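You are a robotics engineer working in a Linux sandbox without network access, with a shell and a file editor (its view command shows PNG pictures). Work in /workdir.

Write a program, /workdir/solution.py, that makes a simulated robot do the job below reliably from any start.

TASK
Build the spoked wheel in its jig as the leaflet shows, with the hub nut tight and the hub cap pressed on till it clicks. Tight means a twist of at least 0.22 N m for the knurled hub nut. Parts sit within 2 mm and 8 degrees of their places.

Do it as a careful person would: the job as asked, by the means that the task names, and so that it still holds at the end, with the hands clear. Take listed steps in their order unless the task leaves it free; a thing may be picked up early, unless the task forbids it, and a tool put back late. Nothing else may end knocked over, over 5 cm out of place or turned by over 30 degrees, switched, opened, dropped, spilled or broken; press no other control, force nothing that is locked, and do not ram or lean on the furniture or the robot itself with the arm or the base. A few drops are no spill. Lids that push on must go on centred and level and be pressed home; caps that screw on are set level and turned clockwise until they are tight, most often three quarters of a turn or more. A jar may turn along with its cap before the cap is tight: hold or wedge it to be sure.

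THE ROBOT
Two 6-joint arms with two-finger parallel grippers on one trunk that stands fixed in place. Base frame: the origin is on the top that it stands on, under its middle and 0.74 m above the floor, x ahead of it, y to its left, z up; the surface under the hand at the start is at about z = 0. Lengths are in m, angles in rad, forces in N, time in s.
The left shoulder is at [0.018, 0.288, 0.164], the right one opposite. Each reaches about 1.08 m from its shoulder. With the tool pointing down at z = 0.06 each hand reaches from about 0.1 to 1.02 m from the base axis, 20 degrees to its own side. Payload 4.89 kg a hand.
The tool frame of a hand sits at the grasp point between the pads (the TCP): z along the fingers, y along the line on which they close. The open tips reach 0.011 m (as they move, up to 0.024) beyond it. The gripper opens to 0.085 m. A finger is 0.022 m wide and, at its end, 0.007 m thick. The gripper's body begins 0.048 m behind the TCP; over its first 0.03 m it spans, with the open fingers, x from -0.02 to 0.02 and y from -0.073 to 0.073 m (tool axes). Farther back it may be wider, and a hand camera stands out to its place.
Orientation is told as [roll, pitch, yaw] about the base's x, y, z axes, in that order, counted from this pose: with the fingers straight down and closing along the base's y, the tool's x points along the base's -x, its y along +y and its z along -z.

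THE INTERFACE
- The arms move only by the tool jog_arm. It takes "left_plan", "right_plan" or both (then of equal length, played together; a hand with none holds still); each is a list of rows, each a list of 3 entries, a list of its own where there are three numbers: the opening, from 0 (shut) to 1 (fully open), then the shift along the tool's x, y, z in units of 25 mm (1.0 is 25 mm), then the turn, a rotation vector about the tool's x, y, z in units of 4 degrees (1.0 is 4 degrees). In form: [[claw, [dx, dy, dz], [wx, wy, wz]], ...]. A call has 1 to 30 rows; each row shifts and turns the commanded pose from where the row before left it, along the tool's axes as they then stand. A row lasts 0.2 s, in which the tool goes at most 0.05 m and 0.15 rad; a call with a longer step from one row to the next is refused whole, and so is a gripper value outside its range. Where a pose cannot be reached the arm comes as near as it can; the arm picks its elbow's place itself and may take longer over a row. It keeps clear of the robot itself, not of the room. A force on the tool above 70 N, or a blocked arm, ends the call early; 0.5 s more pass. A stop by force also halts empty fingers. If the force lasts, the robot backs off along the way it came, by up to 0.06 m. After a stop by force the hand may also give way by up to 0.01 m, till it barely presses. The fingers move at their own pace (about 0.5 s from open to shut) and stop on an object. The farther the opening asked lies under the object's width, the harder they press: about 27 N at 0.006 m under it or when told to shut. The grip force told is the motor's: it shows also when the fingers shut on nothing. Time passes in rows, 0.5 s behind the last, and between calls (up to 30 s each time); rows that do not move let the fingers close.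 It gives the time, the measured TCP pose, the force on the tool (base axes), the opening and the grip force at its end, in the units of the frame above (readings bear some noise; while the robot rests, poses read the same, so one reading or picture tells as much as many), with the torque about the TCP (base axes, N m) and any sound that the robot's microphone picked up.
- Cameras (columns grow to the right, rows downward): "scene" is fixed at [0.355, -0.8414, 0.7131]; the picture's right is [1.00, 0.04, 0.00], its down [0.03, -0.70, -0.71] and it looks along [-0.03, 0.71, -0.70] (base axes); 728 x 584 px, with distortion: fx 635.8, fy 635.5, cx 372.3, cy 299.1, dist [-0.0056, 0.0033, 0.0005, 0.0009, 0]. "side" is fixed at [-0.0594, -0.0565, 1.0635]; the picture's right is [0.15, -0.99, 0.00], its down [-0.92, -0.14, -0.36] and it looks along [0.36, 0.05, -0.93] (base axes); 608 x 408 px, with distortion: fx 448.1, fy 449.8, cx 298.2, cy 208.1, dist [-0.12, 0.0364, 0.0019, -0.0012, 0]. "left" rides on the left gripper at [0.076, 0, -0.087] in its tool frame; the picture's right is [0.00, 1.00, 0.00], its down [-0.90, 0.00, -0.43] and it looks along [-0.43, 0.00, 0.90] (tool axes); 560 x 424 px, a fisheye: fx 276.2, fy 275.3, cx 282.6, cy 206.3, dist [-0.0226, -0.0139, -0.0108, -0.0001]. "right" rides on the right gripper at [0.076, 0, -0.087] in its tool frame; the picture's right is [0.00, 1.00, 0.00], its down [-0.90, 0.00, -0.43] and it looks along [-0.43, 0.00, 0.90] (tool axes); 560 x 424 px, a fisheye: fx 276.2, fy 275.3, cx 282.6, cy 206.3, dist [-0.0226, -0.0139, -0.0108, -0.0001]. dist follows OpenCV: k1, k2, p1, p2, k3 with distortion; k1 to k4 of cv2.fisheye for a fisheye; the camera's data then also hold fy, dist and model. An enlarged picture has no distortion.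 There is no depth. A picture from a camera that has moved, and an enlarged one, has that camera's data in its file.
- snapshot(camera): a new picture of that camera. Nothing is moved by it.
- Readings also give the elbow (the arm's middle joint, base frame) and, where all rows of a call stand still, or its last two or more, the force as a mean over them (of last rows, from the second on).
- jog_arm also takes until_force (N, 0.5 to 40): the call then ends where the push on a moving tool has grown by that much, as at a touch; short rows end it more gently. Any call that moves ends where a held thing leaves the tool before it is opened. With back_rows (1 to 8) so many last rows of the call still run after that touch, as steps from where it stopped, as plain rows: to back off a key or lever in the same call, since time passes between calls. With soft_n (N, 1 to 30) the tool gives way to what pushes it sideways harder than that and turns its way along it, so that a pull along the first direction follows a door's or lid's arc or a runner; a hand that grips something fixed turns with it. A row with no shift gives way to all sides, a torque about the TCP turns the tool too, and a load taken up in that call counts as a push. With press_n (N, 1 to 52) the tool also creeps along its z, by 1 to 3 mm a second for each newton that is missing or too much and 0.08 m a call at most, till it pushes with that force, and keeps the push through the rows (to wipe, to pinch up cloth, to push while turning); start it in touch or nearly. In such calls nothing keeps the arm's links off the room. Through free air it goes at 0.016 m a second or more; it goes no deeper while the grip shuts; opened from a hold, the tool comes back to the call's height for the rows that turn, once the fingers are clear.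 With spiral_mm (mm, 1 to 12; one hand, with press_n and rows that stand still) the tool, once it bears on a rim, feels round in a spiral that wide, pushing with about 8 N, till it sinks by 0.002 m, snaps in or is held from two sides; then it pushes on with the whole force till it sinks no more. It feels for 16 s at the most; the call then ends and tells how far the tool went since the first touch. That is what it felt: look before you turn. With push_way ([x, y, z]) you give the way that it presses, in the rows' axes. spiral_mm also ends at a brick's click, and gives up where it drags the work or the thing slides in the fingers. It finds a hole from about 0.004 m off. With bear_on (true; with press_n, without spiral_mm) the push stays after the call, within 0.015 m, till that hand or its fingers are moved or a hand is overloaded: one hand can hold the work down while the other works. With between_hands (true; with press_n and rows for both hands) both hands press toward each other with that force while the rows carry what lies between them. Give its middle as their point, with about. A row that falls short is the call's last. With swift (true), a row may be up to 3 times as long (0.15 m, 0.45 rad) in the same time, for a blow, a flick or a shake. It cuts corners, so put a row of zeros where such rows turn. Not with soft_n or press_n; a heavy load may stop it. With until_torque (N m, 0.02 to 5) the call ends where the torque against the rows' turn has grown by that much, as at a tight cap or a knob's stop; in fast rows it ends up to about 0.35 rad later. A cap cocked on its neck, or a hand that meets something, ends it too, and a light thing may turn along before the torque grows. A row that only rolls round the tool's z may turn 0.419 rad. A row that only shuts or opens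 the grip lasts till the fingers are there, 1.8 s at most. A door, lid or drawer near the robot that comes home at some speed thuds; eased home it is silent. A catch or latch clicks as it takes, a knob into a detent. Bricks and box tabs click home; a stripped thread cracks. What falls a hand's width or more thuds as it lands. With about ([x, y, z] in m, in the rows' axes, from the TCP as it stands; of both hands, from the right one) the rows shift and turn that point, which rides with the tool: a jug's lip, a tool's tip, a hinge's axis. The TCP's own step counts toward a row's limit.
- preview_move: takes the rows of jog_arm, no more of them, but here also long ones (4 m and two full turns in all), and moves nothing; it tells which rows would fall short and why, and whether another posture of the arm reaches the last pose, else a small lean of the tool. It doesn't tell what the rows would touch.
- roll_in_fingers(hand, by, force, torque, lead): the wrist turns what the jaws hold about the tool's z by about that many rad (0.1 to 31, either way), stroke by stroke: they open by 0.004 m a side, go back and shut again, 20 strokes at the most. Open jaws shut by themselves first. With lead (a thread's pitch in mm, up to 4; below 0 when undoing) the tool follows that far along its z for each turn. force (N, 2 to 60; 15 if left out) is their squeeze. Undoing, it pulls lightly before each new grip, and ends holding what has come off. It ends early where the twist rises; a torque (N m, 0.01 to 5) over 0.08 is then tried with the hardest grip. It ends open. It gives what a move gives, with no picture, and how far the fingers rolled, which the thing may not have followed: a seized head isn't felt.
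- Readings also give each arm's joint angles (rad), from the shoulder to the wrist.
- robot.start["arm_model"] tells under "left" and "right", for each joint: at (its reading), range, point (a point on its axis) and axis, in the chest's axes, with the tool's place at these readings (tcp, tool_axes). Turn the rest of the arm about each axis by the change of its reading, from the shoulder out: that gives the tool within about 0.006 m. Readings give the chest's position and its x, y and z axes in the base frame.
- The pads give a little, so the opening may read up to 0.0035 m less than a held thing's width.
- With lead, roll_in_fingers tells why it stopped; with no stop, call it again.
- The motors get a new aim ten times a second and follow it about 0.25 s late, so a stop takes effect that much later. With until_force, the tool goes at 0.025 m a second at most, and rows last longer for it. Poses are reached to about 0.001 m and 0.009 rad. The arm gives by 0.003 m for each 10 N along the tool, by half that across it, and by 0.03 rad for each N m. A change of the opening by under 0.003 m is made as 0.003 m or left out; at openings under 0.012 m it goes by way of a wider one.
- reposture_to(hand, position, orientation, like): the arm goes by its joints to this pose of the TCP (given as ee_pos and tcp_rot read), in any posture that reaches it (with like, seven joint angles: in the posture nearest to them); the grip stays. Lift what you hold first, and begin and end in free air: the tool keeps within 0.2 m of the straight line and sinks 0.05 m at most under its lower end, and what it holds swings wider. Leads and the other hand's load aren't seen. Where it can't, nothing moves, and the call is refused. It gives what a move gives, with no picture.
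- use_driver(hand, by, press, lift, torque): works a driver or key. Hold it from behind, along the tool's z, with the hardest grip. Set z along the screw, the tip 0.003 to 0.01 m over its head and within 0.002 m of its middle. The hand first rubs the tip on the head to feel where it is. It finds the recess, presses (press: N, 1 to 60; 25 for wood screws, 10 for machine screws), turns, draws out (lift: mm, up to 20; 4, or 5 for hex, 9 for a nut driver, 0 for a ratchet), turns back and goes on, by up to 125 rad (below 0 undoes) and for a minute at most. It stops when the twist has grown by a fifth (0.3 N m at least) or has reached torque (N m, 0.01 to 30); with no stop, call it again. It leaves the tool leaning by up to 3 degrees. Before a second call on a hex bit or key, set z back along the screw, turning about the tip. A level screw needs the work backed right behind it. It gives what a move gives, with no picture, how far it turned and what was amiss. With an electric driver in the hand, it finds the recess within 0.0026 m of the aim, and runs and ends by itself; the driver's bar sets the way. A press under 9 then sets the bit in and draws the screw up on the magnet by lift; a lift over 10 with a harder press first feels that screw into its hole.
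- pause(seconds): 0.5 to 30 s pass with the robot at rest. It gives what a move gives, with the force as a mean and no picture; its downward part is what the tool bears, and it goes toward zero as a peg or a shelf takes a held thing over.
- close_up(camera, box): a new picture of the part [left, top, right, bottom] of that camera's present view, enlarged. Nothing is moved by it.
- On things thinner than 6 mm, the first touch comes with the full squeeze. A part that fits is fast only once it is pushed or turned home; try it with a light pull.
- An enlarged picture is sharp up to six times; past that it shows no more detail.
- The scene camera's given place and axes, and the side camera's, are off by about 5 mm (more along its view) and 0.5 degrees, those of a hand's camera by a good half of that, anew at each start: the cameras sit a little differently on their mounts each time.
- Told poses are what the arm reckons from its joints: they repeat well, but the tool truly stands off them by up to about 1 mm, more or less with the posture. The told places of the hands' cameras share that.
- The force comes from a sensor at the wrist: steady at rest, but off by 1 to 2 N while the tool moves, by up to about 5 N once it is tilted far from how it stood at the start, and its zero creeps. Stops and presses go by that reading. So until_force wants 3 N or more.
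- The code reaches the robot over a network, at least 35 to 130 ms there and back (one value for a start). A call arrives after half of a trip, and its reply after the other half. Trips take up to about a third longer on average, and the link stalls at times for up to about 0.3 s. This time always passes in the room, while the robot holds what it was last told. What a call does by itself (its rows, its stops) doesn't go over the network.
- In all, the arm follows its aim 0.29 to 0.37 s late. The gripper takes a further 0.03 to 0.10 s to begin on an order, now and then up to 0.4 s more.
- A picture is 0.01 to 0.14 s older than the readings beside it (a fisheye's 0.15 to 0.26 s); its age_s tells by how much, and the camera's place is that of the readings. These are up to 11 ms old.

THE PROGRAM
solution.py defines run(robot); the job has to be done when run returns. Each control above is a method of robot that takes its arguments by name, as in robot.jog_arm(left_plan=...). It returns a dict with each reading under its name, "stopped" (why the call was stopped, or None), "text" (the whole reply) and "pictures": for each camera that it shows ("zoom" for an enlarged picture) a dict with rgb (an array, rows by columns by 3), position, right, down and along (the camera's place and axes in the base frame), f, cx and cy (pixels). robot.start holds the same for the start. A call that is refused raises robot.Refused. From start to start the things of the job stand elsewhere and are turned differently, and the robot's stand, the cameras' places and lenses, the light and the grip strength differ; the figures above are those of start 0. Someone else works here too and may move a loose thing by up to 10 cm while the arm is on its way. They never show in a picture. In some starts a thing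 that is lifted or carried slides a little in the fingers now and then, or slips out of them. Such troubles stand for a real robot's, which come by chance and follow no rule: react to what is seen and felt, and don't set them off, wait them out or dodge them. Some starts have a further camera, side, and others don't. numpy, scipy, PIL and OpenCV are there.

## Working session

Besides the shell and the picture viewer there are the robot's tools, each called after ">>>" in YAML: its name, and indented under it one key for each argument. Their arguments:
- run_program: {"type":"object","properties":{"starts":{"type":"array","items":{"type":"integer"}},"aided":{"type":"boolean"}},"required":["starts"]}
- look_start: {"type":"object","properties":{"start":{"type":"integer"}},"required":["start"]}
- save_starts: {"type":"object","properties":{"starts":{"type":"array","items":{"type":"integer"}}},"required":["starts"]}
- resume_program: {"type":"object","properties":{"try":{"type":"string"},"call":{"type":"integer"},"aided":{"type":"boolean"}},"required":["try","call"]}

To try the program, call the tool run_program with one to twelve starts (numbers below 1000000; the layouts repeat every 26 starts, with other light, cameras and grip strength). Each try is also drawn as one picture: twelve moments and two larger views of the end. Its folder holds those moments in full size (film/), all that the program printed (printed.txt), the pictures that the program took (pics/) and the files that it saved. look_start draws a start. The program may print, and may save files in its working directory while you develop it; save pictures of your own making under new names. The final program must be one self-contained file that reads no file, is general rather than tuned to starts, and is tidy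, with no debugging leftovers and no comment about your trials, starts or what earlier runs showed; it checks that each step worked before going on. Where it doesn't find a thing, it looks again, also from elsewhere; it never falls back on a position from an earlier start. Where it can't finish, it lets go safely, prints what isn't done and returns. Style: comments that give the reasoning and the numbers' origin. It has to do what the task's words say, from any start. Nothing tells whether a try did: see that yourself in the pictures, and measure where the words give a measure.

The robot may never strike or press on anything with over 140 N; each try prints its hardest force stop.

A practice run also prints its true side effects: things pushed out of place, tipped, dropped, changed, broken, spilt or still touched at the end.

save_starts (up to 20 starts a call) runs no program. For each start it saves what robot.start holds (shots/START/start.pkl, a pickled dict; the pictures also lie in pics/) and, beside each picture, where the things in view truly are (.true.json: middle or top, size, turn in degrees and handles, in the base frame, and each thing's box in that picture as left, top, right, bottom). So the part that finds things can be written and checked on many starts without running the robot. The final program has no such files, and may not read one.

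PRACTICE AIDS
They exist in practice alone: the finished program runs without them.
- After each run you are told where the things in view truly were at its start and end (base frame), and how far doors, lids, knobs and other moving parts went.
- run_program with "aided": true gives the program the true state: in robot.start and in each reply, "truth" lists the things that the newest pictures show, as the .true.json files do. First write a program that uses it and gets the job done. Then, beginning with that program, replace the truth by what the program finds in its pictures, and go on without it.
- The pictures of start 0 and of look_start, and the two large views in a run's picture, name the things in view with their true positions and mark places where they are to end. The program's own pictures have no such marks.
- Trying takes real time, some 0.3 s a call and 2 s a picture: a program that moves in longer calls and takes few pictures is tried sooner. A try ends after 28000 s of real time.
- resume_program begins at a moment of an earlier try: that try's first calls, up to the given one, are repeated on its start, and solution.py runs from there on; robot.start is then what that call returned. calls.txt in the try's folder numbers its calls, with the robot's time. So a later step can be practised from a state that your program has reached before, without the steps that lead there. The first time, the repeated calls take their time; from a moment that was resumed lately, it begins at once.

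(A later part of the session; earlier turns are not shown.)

View /workdir/view/s.jpg

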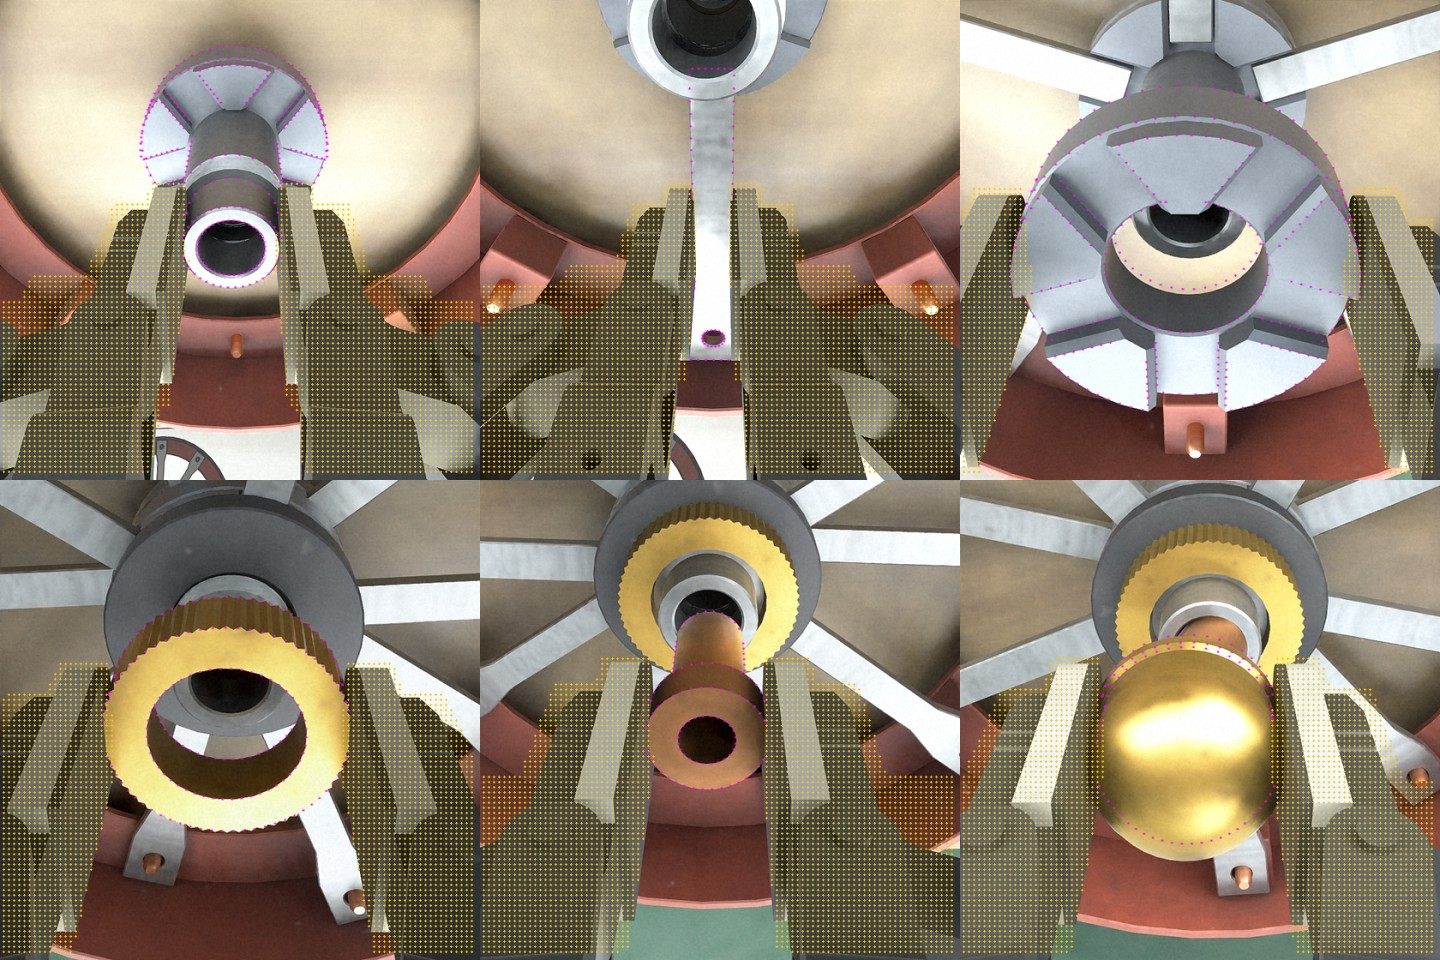

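```bash
cd /workdir && ls . src dev runs && wc -l src/*.py && cat src/10_geometry.py src/20_shape.py src/25_models.py
```

```text
.:
dev
pics
runs
shots
solution.py
src
start0
view

dev:
arm0.py
col.py
common.py
lsshots.py
m2.py
m3.py
m4.py
m_jig.py
m_parts.py
measure.py
mosaic.py
old
p1.py
p2.py
p3.py
p4.py
p5.py
p6.py
sheet.py
sv.py
t1.py
tri.py
x0.py

runs:
003_start5
004_start24
006_start5
007_start5
008_start5
009_start5
010_start6
011_start6
012_start6
013_start6
014_start6
015_start6
016_start6
017_start32
017_start6
018_start0
018_start1
018_start23
019_start0
019_start1
019_start10
019_start11
019_start13
019_start14
019_start17
019_start21
019_start23
019_start24
019_start4
019_start8

src:
10_geometry.py
20_shape.py
25_models.py
30_view.py
35_match.py
40_kinematics.py
   65 src/10_geometry.py
   88 src/20_shape.py
  139 src/25_models.py
  133 src/30_view.py
   84 src/35_match.py
  120 src/40_kinematics.py
  629 total
from functools import cached_property

import cv2
import numpy as np
from scipy.spatial.transform import Rotation

MM = 0.001
UP = np.array([0.0, 0.0, 1.0])


# --------------------------------------------------------------------------
# Poses are 4 x 4 matrices; lengths are in metres unless a name says mm.
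# --------------------------------------------------------------------------

def pose(p=(0, 0, 0), R=np.eye(3)):
    T = np.eye(4)
    T[:3, :3], T[:3, 3] = R, p
    return T


def turn(x=0.0, y=0.0, z=0.0):
    return pose(R=cv2.Rodrigues(np.array([x, y, z], float))[0])


def shift(x=0.0, y=0.0, z=0.0):
    return pose((x, y, z))


def nudge(v):
    """The pose of a shift v[:3] and a rotation vector v[3:]."""
    return shift(*v[:3]) @ turn(*v[3:6])


def inv(T):
    return pose(-T[:3, :3].T @ T[:3, 3], T[:3, :3].T)


def apply(T, points):
    return np.asarray(points, float) @ T[:3, :3].T + T[:3, 3]


def rotvec(T):
    return Rotation.from_matrix(T[:3, :3]).as_rotvec()


def yaw_of(T):
    return np.arctan2(T[1, 0], T[0, 0])


def tilt_of(T):
    return np.arccos(np.clip(T[2, 2], -1, 1))


def wrap(angle, period=2 * np.pi):
    return (angle + period / 2) % period - period / 2


def norm(v):
    return np.linalg.norm(v, axis=-1)


def unit(v):
    return v / np.maximum(norm(v), 1e-12)[..., None]


# --------------------------------------------------------------------------
# Wire models
# --------------------------------------------------------------------------

class Shape:
    """A thing's edges, to be matched with pictures, and its solids, which hide edges.

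    The builders take millimetres; z is the thing's own axis, z = 0 its foot.
    """

    def __init__(self):
        # One row per edge sample: point, direction, and the normal of the face
        # that has to look at the camera for the edge to show (or zero).
        self.edges = np.zeros((0, 3, 3))
        self.tubes, self.boxes, self.limbs = [], [], []

    def _add(self, points, directions, facing=(0, 0, 0)):
        rows = np.stack(np.broadcast_arrays(points * MM, unit(directions), facing), axis=1)
        self.edges = np.concatenate([self.edges, rows])

    def line(self, a, b, n, spin=0.0, facing=(0, 0, 0)):
        a, b, facing = apply(turn(z=spin), [a, b, facing])
        self._add(a + (np.arange(n)[:, None] + 0.5) / n * (b - a), b - a, facing)

    def circle(self, r, z, n, at=(0, 0), arc=(0, 2 * np.pi), brow=None):
        """With `brow`, a soft edge above a wall that leans in by so much: it shows only as a skyline."""
        a = arc[0] + (np.arange(n) + 0.5) / n * (arc[1] - arc[0])
        c, s = np.cos(a), np.sin(a)
        self._add(np.c_[at[0] + r * c, at[1] + r * s, z + 0 * a], np.c_[-s, c, 0 * a],
                  (0, 0, 0) if brow is None else -np.c_[c, s, brow + 0 * a])

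    def tube(self, inner, outer, z0, z1, at=(0, 0), outline=0):
        """A round solid; `outline` samples on either side follow its silhouette."""
        self.tubes.append(np.array([*at, inner, outer, z0, z1]) * MM)
        for k in range(outline):
            self.limbs.append(np.array([*at, z0 + (k + 0.5) / outline * (z1 - z0), outer]) * MM)

    def box(self, low, high, spin=0.0):
        self.boxes.append((np.array(low) * MM, np.array(high) * MM, turn(z=-spin)))

    @cached_property
    def middle(self):
        return (self.edges[:, 0].min(0) + self.edges[:, 0].max(0)) / 2

    def seen_from(self, eye):
        """Points and directions of all edges and silhouettes, and which of them face the eye."""
        points, directions, facing = self.edges.transpose(1, 0, 2)
        rows = [(points, directions, ((eye - points) * facing).sum(1) >= 0)]
        if self.limbs:
            limbs = np.array(self.limbs)
            towards = eye[:2] - limbs[:, :2]
            half = np.arccos(np.minimum(limbs[:, 3] / np.maximum(norm(towards), 1e-9), 1))
            for side in (-1, 1):
                a = np.arctan2(towards[:, 1], towards[:, 0]) + side * half
                rows.append((limbs[:, :3] + limbs[:, 3:] * np.c_[np.cos(a), np.sin(a), 0 * a],
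                             np.tile(UP, (len(a), 1)), half > 0.3))
        return [np.concatenate(column) for column in zip(*rows)]

    def hides(self, points, eye, grow=-0.15 * MM):
        """Which of the points lie behind a solid, made thicker by `grow`, as the eye sees it."""
        ray = eye - points
        ray = np.where(np.abs(ray) < 1e-9, 1e-9, ray)
        hidden = np.zeros(len(points), bool)
        for x, y, inner, outer, z0, z1 in self.tubes:
            ta, tb = (z0 - grow - points[:, 2]) / ray[:, 2], (z1 + grow - points[:, 2]) / ray[:, 2]
            t0, t1 = np.maximum(np.minimum(ta, tb), 0), np.minimum(np.maximum(ta, tb), 1)
            p, d = points[:, :2] - (x, y), ray[:, :2]
            nearest = np.minimum(np.maximum(-(p * d).sum(1) / (d * d).sum(1), t0), t1)
            near, first, last = (norm(p + t[:, None] * d) for t in (nearest, t0, t1))
            hidden |= (t1 > t0) & (near < outer + grow) & (np.maximum(first, last) > inner - grow)
        for low, high, back in self.boxes:
            p, d = apply(back, points), apply(back, ray) + 1e-12
            ta, tb = (low - grow - p) / d, (high + grow - p) / d
            hidden |= np.maximum(np.minimum(ta, tb).max(1), 0) < np.minimum(np.maximum(ta, tb).min(1), 1)
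        return hidden

    def distance(self, points):
        """How far the points lie from the nearest solid; below zero inside one."""
        gaps = []
        for x, y, inner, outer, z0, z1 in self.tubes:
            r, z = norm(points[:, :2] - (x, y)), points[:, 2]
            gaps.append(np.c_[np.maximum(r - outer, inner - r if inner else -outer), np.maximum(z0 - z, z - z1)])
        for low, high, back in self.boxes:
            p = apply(back, points)
            gaps.append(np.maximum(low - p, p - high))
        return np.min([norm(np.maximum(g, 0)) + np.minimum(g.max(1), 0) for g in gaps], axis=0)


# The sizes below were measured by fitting these same models to close-ups from
# several sides; they are good to about 0.2 mm. In the hub, the ring and the rim,
# x points along a slot or at a low pin.

FIFTH = 2 * np.pi / 5
PIN_CIRCLE = 96.15 * MM
BOARD_TOP, RIM_TOP, RIM_RADIUS = 14.5 * MM, 58.6 * MM, 108.4 * MM
RACK_TOP = 20 * MM


def board_shape():
    s = Shape()
    s.box((-129.7, -129.7, 0), (129.7, 129.7, 14.5))
    for k in range(4):
        s.line((129.7, -129.7, 14.5), (129.7, 129.7, 14.5), 25, k * np.pi / 2)
        s.box((110.5, -13, 14.5), (132, 13, 38), (k + 0.5) * np.pi / 2)     # the stops round the rim
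    return s


def pin_shape():
    s = Shape()
    s.tube(0, 7.0, 14.5, 23.7, outline=4)
    s.circle(7.0, 14.5, 24)
    s.circle(5.5, 25.7, 30)
    return s


def rim_shape():
    s = Shape()
    s.tube(106.95, 109.9, 14.5, 58.6)
    s.tube(86.87, 106.95, 23, 26.4)
    for r, z in ((109.9, 58.6), (106.95, 58.6), (86.87, 26.4)):
        s.circle(r, z, 110)
    for k in range(10):
        a = k * FIFTH / 2
        at = PIN_CIRCLE / MM * np.array([np.cos(a), np.sin(a)])
        foot, tip = (43.2, 51.9) if k % 2 else (26.4, 35.4)
        s.tube(0, 2.5, foot, tip - 2.5, at, outline=3)
        s.circle(1.5, tip, 12, at)
        if k % 2:       # the high pins stand on blocks
            s.box((87.2, -8.85, 26.4), (106.95, 8.85, foot), a)
            s.line((87.2, -8.85, foot), (87.2, 8.85, foot), 8, a)
            for y in (-8.85, 8.85):
                s.line((87.2, y, foot), (106, y, foot), 8, a)
    return s


def leaflet_shape():
    """A card that leans back from its foot at x = 0; a stair of boxes fills the room under it."""
    s = Shape()
    s.line((0, -210, 0), (0, 210, 0), 50)
    for y in (-210, 210):
        s.line((0, y, 0), (190, y, 265), 35)
    for k in range(14):
        s.box((k * 190 / 14, -210, 0), (193, 210, (k + 0.7) * 265 / 14))
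    return s


def slotted_shape(bore):
    s = Shape()
    s.tube(bore, 28, 0, 11.5, outline=3)
    s.circle(28, 0, 60)
    s.circle(28, 11.5, 60)
    gap = np.arcsin(6.7 / 27.5)
    for k in range(5):
        a = k * FIFTH
        s.circle(27.5, 16.5, 10, arc=(a + gap, a + FIFTH - gap))
        for x0, x1, half in ((14.5, 19, 2.5), (19, 26.5, 6), (23.5, 25.5, 9.5)):
            s.box((x0, -half, 11.5), (x1, half, 16.5), a + FIFTH / 2)
        for side in (-1, 1):
            s.line((14.5, side * 6.7, 16.5), (26, side * 6.7, 16.5), 7, a)
            s.line((14.5, side * 5.45, 12), (26, side * 5.45, 12), 7, a, facing=(0, -side, 0))
    return s


def hub_shape():
    s = slotted_shape(0)
    s.tube(0, 13, 12, 48.5, outline=12)
    s.tube(7.45, 11, 49.5, 61.5, outline=5)
    for r, z, n in ((13, 41.5, 24), (11, 49.5, 24), (11, 61.5, 40), (7.45, 61.5, 40)):
        s.circle(r, z, n)
    return s


def ring_shape():
    s = slotted_shape(13.45)
    s.circle(13.45, 0, 40)
    s.circle(13.45, 11.5, 40)
    return s


def washer_shape(bore, r, height):
    s = Shape()
    s.tube(bore, r, 0, height, outline=2)
    for z in (0, height):
        s.circle(r, z, 67)
        s.circle(bore, z, 50)
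    return s


def bush_shape():
    s = Shape()
    s.tube(0, 7.1, 1.5, 28, outline=12)
    s.tube(4.95, 10.5, 28, 36, outline=4)
    for r, z, n in ((6.75, 0, 24), (10.5, 28, 36), (10.5, 36, 40), (4.95, 36, 24)):
        s.circle(r, z, n)
    return s


def cap_shape():
    s = Shape()
    s.tube(0, 16.5, 0, 3)
    s.tube(0, 15.55, 3, 16.3, outline=6)
    s.tube(0, 13, 16.3, 20.6)
    s.tube(0, 4, 20.6, 22.5)
    for r, z in ((11.5, 0), (16.5, 0), (16.5, 3), (15.55, 3)):
        s.circle(r, z, 44)
    s.circle(15.55, 16.3, 56, brow=0.0)
    s.circle(13, 20.6, 48, brow=0.6)
    return s


def spoke_shape():
    """The eye is at the origin and the plain end at -x."""
    s = Shape()
    s.box((-80.8, -4.95, 0), (-3.3, 4.95, 4))
    s.box((-7.8, -7.95, 0), (8.75, 7.95, 4))
    half = [(-80.8, 4.95), (-19.7, 4.95), (-7.8, 7.95), (8.75, 7.95)]
    corners = np.array(half + [(x, -y) for x, y in half[::-1]])
    for z, up in ((0, -1), (4, 1)):
        s.circle(3.3, z, 18)
        for a, b in zip(corners, np.roll(corners, -1, axis=0)):
            s.line((*a, z), (*b, z), max(7, int(norm(b - a) / 3)), facing=(0, 0, up))
    return s


BOARD, PIN, RIM, LEAFLET = board_shape(), pin_shape(), rim_shape(), leaflet_shape()
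```

```bash
cd /workdir && cat src/30_view.py src/35_match.py src/40_kinematics.py
```

```text
# --------------------------------------------------------------------------
# Pictures, and fitting wire models to them
# --------------------------------------------------------------------------

# log(green / red) and log(blue / green) of each material, measured after
# balancing the picture on the grey gripper. They vary by about 0.04 with the light.
TINTS = {"mat": (0.21, -0.15), "table": (0.075, 0.11), "steel": (-0.015, 0.0), "wood": (-0.17, -0.25),
         "brass": (-0.13, -0.52), "bronze": (-0.35, -0.38), "paint": (-0.65, -0.15)}


class View:
    """A picture of a hand camera. `told` is the camera's pose as the robot reckons it."""

    def __init__(self, picture, told, mount_error=np.eye(4), white=(1, 1, 1), hand=()):
        self.rgb = np.ascontiguousarray(picture["rgb"])
        self.told, self.camera, self.white = told, told @ mount_error, white
        self.focal = np.array([picture["f"], picture.get("fy", picture["f"])])
        self.centre = np.array([picture["cx"], picture["cy"]])
        self.fisheye = np.array(picture["dist"]) if picture.get("model") == "fisheye" else None
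        self.hand = list(hand)      # (shape, pose) of what rides in front of the lens
        self._nearness = {}

    def _bend(self, angle):
        return angle * np.polyval(np.r_[self.fisheye[::-1], 1], angle ** 2)

    def pixels(self, local):
        """Where points given in the camera's own axes fall in the picture."""
        if self.fisheye is None:
            return local[..., :2] / np.maximum(local[..., 2:], 1e-4) * self.focal + self.centre
        r = np.maximum(norm(local[..., :2]), 1e-9)
        bent = self._bend(np.minimum(np.arctan2(r, local[..., 2]), 1.3))
        return local[..., :2] * (bent / r)[..., None] * self.focal + self.centre

    def project(self, points):
        return self.pixels(apply(inv(self.camera), points))

    def scale(self, point):
        """Pixels per metre at a point."""
        return self.focal[0] / norm(point - self.camera[:3, 3])

    def shows(self, pixels, margin=3):
        inside = ((pixels > margin) & (pixels < np.array(self.rgb.shape[1::-1]) - 1 - margin)).all(-1)
        if self.fisheye is not None:    # the lens's image circle ends 1.0 rad from its axis
            inside &= norm((pixels - self.centre) / self.focal) < 0.97
        return inside

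    def sees(self, points, others=(), grow=2 * MM):
        """Which of the points lie in the picture with nothing known in front of them."""
        local = apply(inv(self.camera), points)
        seen = self.shows(self.pixels(local)) & (local[:, 2] > 0.01)
        for other, where in (*self.hand, *others):
            back = inv(where)
            seen[seen] = ~other.hides(apply(back, points[seen]), apply(back, self.camera[:3, 3]), grow)
        return seen

    def cells(self, pixels):
        """Row and column indices of pixel positions, held inside the picture."""
        index = np.clip(pixels + 0.5, 0, np.array(self.rgb.shape[1::-1]) - 1).astype(int)
        return index[..., 1], index[..., 0]

    @cached_property
    def materials(self):
        """A mask for each material. Glare has no tint, so it counts for every metal."""
        smooth = cv2.GaussianBlur(self.rgb.astype(np.float32), (0, 0), 1.0)
        tint = np.diff(np.log((smooth + 2) / self.white), axis=-1)
        nearest = np.argmin([norm(tint - t) for t in TINTS.values()], axis=0)
        glare = smooth.max(-1) > 248
        return {name: (nearest == k) | glare if name in ("steel", "brass", "bronze") else (nearest == k) & ~glare
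                for k, name in enumerate(TINTS)}

    def share(self, material, points, size):
        """How much of a patch of this size round each point shows the material."""
        side = max(1, int(size * np.median(self.scale(points)))) | 1
        return cv2.blur(self.materials[material].astype(np.float32), (side, side))[self.cells(self.project(points))]

    @cached_property
    def gradient(self):
        smooth = cv2.GaussianBlur(self.rgb.astype(np.float32), (0, 0), 0.9)
        return [cv2.Scharr(smooth, -1, dx, 1 - dx, scale=1 / 32) for dx in (1, 0)]

    @cached_property
    def grain(self):
        """The slope, in grey levels a pixel, that an edge needs to stand out from the noise."""
        return float(np.clip(2.5 * np.percentile(norm(self.gradient[0]), 40), 1.2, 3.5))

    def nearness(self, blur):
        """For eight directions, how near each pixel lies to an edge with that normal (1: on it)."""
        blur = max(1, round(blur))
        if blur not in self._nearness:
            gx, gy = self.gradient
            edges = cv2.Canny((16 * gx).astype(np.int16), (16 * gy).astype(np.int16),
                              12 * self.grain, 22 * self.grain, L2gradient=True) > 0
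            way = np.arctan2(2 * (gx * gy).sum(-1), (gx * gx - gy * gy).sum(-1)) / 2
            away = [cv2.distanceTransform(np.uint8(~edges | (np.abs(wrap(way - k * np.pi / 8, np.pi)) > 0.36)),
                                          cv2.DIST_L2, 3) for k in range(8)]
            near = np.exp(-0.5 * (np.minimum(away, 99) / blur) ** 2)
            # Clutter has edges every way, so those at right angles count against a match.
            self._nearness[blur] = near - 0.3 * np.roll(near, 4, axis=0)
        return self._nearness[blur]

    def outline(self, shape, place, others=()):
        """The edge samples of a shape that this picture should show: points, pixels, normals."""
        eye = apply(inv(place), self.camera[:3, 3])
        points, directions, keep = shape.seen_from(eye)
        keep[keep] = ~shape.hides(points[keep], eye)
        keep[keep] = self.sees(apply(place, points[keep]), others, -0.15 * MM)
        points, directions = points[keep], directions[keep]
        pixels = self.project(apply(place, points))
        along = unit(self.project(apply(place, points + 0.1 * MM * directions)) - pixels)
        return points, pixels, along[:, ::-1] * (1, -1)

    def find_edges(self, pixels, normals, reach):
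        """For each sample, the offset along its normal of the likeliest edge within `reach` pixels,
        and that edge's strength (0: there is none)."""
        if not len(pixels):
            return np.zeros(0), np.zeros(0)
        steps = np.arange(-int(reach) - 2, int(reach) + 3)
        probes = (pixels[:, None] + steps[:, None] * normals[:, None]).astype(np.float32)
        gx, gy = (cv2.remap(g, probes, None, cv2.INTER_LINEAR) for g in self.gradient)
        nx, ny = normals.T[:, :, None, None]
        across = gx * nx + gy * ny
        size = norm(across)
        before, here, after = size[:, :-2], size[:, 1:-1], size[:, 2:]
        aslant = norm(gy * nx - gx * ny)[:, 1:-1]
        # An edge is a peak above the grain within 27 degrees of the model's way.
        peak = (here >= before) & (here > after) & (here > np.maximum(self.grain, 2 * aslant))
        merit = peak * np.sqrt(np.minimum(here, 25)) * np.exp(-(steps[1:-1] / (reach + 1)) ** 2)
        best = np.arange(len(pixels)), merit.argmax(1)
        curve = np.minimum(before[best] - 2 * here[best] + after[best], -1e-6)
        offset = steps[1:-1][best[1]] + np.clip((before[best] - after[best]) / (2 * curve), -0.5, 0.5)
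        return offset, here[best] * peak[best]


def grid(radius, step):
    """Level offsets that fill a disc."""
    ticks = np.arange(-int(radius / step), int(radius / step) + 1) * step
    offsets = np.stack(np.meshgrid(ticks, ticks, [0.0]), axis=-1).reshape(-1, 3)
    return offsets[norm(offsets) <= radius]


def search(views, shape, places, offsets, blur):
    """Tries each place, moved by each offset, against the edges. For each offset: best score and place."""
    scores = np.zeros((len(places), len(offsets)))
    middle = apply(places[0], shape.middle)
    for score, place in zip(scores, places):
        count = 10      # a few samples that always miss, so that a barely visible shape can't win
        for view in views:
            points, _, normals = view.outline(shape, place)
            some = np.unique(np.linspace(0, len(points), 70, endpoint=False).astype(int))[:len(points)]
            way = np.round(np.arctan2(normals[some, 1], normals[some, 0]) * 8 / np.pi).astype(int) % 8
            local = apply(inv(view.camera) @ place, points[some]) + (offsets @ view.camera[:3, :3])[:, None]
            score += view.nearness(blur * view.scale(middle))[(way, *view.cells(view.pixels(local)))].sum(1)
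            count += len(some)
        score /= count
    return scores.max(0), scores.argmax(0)


def best_of(views, shape, places, offsets, blur):
    scores, which = search(views, shape, places, offsets, blur)
    return shift(*offsets[scores.argmax()]) @ places[which[scores.argmax()]]


def fit(views, shape, place, spread, reach=2 * MM, others=(), axes=np.eye(4), mount_spread=None):
    """Moves a shape till its edges lie on the pictures' edges, which may be up to `reach` away.

    `spread` is how far the first guess may be off: three shifts along `axes` and three turns
    about them through the shape's middle. With `mount_spread`, the views' cameras move as well,
    all alike. Each round looks less far, and gives ever less weight to edges that don't agree.
    """
    pivot = pose(apply(place, shape.middle), axes[:3, :3])
    stiffness = np.diag(np.maximum(np.r_[spread, np.zeros(6) if mount_spread is None else mount_spread], 1e-7) ** -2.0)
    cameras = [view.camera for view in views]
    x = np.zeros(12)

    def placed(x):
        return pivot @ nudge(x[:6]) @ inv(pivot) @ place

    for far in np.geomspace(max(reach * views[0].scale(pivot[:3, 3]), 2.5), 1.5, 6):
        slopes, misses, weights = [], [], []
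        for view, camera in zip(views, cameras):
            points, pixels, normals = view.outline(shape, placed(x), others)
            offset, strength = view.find_edges(pixels, normals, far)
            tried = [view.pixels(apply(inv(camera @ nudge(y[6:])) @ placed(y), points)) for y in x + 1e-5 * np.eye(12)]
            slopes.append(((np.array(tried) - pixels) * normals).sum(-1).T / 1e-5)
            misses.append(offset)
            weights.append(np.minimum(strength, 6) / 6)
        slope, miss, weight = map(np.concatenate, (slopes, misses, weights))
        step = np.zeros(12)
        for k in range(6):
            # Neighbouring samples share their errors, so each counts as a tenth of a measurement.
            trust = 0.1 * weight / (1 + ((slope @ step - miss) * (1 + k / 2) / far) ** 2) ** 2
            step = np.linalg.solve(slope.T @ (slope * trust[:, None]) + stiffness,
                                   slope.T @ (trust * miss) - stiffness @ x)
        x += step
        if mount_spread is not None:
            for view, camera in zip(views, cameras):
                view.camera = camera @ nudge(x[6:])
    return placed(x)


def support(views, shape, place, others=()):
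    """The share of a shape's visible edges that the pictures bear out, within 0.4 mm or a pixel."""
    hits = count = 0
    for view in views:
        _, pixels, normals = view.outline(shape, place, others)
        near = max(0.4 * MM * view.scale(apply(place, shape.middle)), 1.0)
        offset, strength = view.find_edges(pixels, normals, near)
        hits += np.sum((strength > 0) & (np.abs(offset) < near))
        count += len(pixels)
    return hits / max(count, 50)


def level(across, spin):
    """The spread of a thing that lies on a known surface."""
    return np.array([across, across, 0, 0, 0, spin])


# --------------------------------------------------------------------------
# The arms' geometry, as robot.start["arm_model"] gives it. The left arm is
# the right one's mirror image. Of the seven readings the third is no joint.
# --------------------------------------------------------------------------

SIDES = ("left", "right")
MIRROR = {"right": np.eye(4), "left": np.diag([1.0, -1.0, 1.0, 1.0])}
SHOULDER = np.array([0.06, -0.42, 0.164])
UPPER_ARM, FOREARM, WRIST_ASIDE, WRIST_AHEAD, WRIST_TO_TCP = 0.425, 0.392, 0.134, 0.1, 0.242
FINGERS_DOWN = turn(y=np.pi)
CAMERA_MOUNT = shift(0.0763, 0, -0.0868) @ turn(y=-0.4454) @ turn(z=np.pi / 2)
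WIDE_OPEN = 0.085


def tool_at(side, joints):
    base, upper, elbow, wrist, lean, roll = joints
    pitch = upper + elbow - wrist
    centre = (UPPER_ARM * np.sin(upper) + FOREARM * np.sin(upper + elbow) + WRIST_AHEAD * np.cos(pitch),
              WRIST_ASIDE,
              UPPER_ARM * np.cos(upper) + FOREARM * np.cos(upper + elbow) - WRIST_AHEAD * np.sin(pitch))
    tool = (shift(*SHOULDER) @ turn(z=base) @ shift(*centre) @ turn(y=pitch) @ turn(x=np.pi / 2 - lean)
            @ turn(z=-roll) @ FINGERS_DOWN @ shift(z=WRIST_TO_TCP))
    return MIRROR[side] @ tool @ MIRROR[side]


def joints_for(side, tool, slack=0.0):
    """The elbow-up posture for a tool pose, or None where it is out of comfortable reach."""
    tool = MIRROR[side] @ tool @ MIRROR[side]
    centre = tool[:3, 3] - WRIST_TO_TCP * tool[:3, 2] - SHOULDER
    out = norm(centre[:2])
    if out < 0.26 - slack:    # nearer than this, the hand meets its own shoulder
        return None
    base = np.arctan2(centre[1], centre[0]) - np.arcsin(WRIST_ASIDE / out)
    M = turn(z=-base) @ tool @ FINGERS_DOWN
    pitch, lean, roll = np.arctan2(M[0, 2], M[2, 2]), np.arccos(-M[1, 2]), np.arctan2(-M[1, 0], M[1, 1])
    ahead = np.sqrt(out ** 2 - WRIST_ASIDE ** 2) - WRIST_AHEAD * np.cos(pitch)
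    above = centre[2] + WRIST_AHEAD * np.sin(pitch)
    bend = (ahead ** 2 + above ** 2 - UPPER_ARM ** 2 - FOREARM ** 2) / (2 * UPPER_ARM * FOREARM)
    if not np.cos(2.8) < bend < np.cos(0.3) + slack or abs(lean - np.pi / 2) > 1.2:
        return None
    elbow = np.arccos(bend)
    upper = np.arctan2(ahead, above) - np.arctan2(FOREARM * np.sin(elbow), UPPER_ARM + FOREARM * bend)
    return np.array([base, upper, elbow, upper + elbow - pitch, lean, roll])


def tip_reach(opening):
    """How far the fingertips stand beyond the TCP: the links swing forward as they close.

    Measured by touching the table with these openings.
    """
    return np.interp(opening / MM, [10, 20, 30, 42, 57, 70, 85], [24.3, 24.2, 23.5, 22.2, 19.5, 16.1, 11.0]) * MM


def fingers_down(x, y, z, yaw=0.0, pitch=0.0):
    return shift(x, y, z) @ turn(z=yaw) @ turn(y=pitch) @ FINGERS_DOWN


def straight(start, end, step=0.046, turn_step=0.138):
    """Poses from start (left out) to end, within a row's limits of 0.05 m and 0.15 rad."""
    way, spin = end[:3, 3] - start[:3, 3], rotvec(inv(start) @ end)
    n = int(np.ceil(max(norm(way) / step, norm(spin) / turn_step, 1e-6)))
    return [shift(*way * k / n) @ start @ turn(*spin * k / n) for k in range(1, n + 1)]


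def through(*stations):
    return [row for a, b in zip(stations, stations[1:]) for row in straight(a, b)]


def swept(side, start, end, keep_height=True):
    """Poses from start to end by even joint motion, which keeps the wrist off its stops and
    the hand off its own shoulder. None if some of it is out of reach."""
    first, last = joints_for(side, start, slack=0.02), joints_for(side, end)
    if first is None or last is None:
        return None
    shares = np.linspace(0, 1, 2 + int(np.abs(last - first).max() / 0.12))[1:-1]
    stations = [tool_at(side, first + (last - first) * share) for share in shares]
    if keep_height:
        for station, share in zip(stations, shares):
            station[2, 3] = start[2, 3] + (end[2, 3] - start[2, 3]) * share
        if any(joints_for(side, station, slack=0.02) is None for station in stations):
            return None
    return through(start, *stations, end)


def gripper_shape(opening):
    """What the fingers and their links hide from the hand's own camera, in the tool's axes."""
    s = Shape()
    half, tip = opening / 2 / MM, tip_reach(opening) / MM
    boxes = [(11.3, half - 0.4, half + 7.5, tip - 42, tip - 1.5), (9, half, half + 15, tip - 42, tip - 7),
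             (14, half + 1.5, half + 22, tip - 55, tip - 36), (14, half + 14, half + 42, tip - 75, tip - 42)]
    for share in (0, 0.33, 0.67, 1):        # the inner link runs from the finger to the palm
        y, z = half + 2 + share * (5 - half), tip - 55 + share * (-25 - tip)
        boxes.append((19.5, y, y + 45, z - 12, z + 3))
    for x, y0, y1, z0, z1 in boxes:
        s.box((-x, y0, z0), (x, y1, z1))
        s.box((-x, -y1, z0), (x, -y0, z1))
    return s


def hand_balls(opening):
    """Balls (x, y, z, radius) that fill the hand, in the tool's axes. The first six are the fingertips."""
    half, tip = opening / 2 / MM, tip_reach(opening) / MM
    finger = [(x, half + 3.5, tip - 3, 3) for x in (-8.3, 0, 8.3)]
    finger += [(x, half + 7, tip - back, 7) for x in (-4, 4) for back in (13, 23, 33)]
    finger += [(0, half + 13, tip - 48, 15), (0, half + 28, tip - 60, 15), (0, 0.5 * half + 37, -70, 20)]
    balls = [(x, side * y, z, r) for x, y, z, r in finger for side in (-1, 1)]
    balls += [(0, 0, -70, 22), (0, 0, -110, 42), (0, 0, -165, 48), (0, 0, -242, 68), (82, 0, -100, 30)]
    return np.array(balls) * MM


def arm_balls(side, joints):
    """Balls along the forearm, up to the first wrist joint, in the base frame."""
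    base, upper, elbow = joints[:3]
    along = np.array([0.6, 0.8, 1.0]) * FOREARM
    points = np.c_[UPPER_ARM * np.sin(upper) + along * np.sin(upper + elbow), 0 * along,
                   UPPER_ARM * np.cos(upper) + along * np.cos(upper + elbow)]
    points = np.vstack([points, points[-1] + (0, WRIST_ASIDE, 0)])
    return np.c_[apply(MIRROR[side] @ shift(*SHOULDER) @ turn(z=base), points), [0.05, 0.05, 0.06, 0.06]]
```

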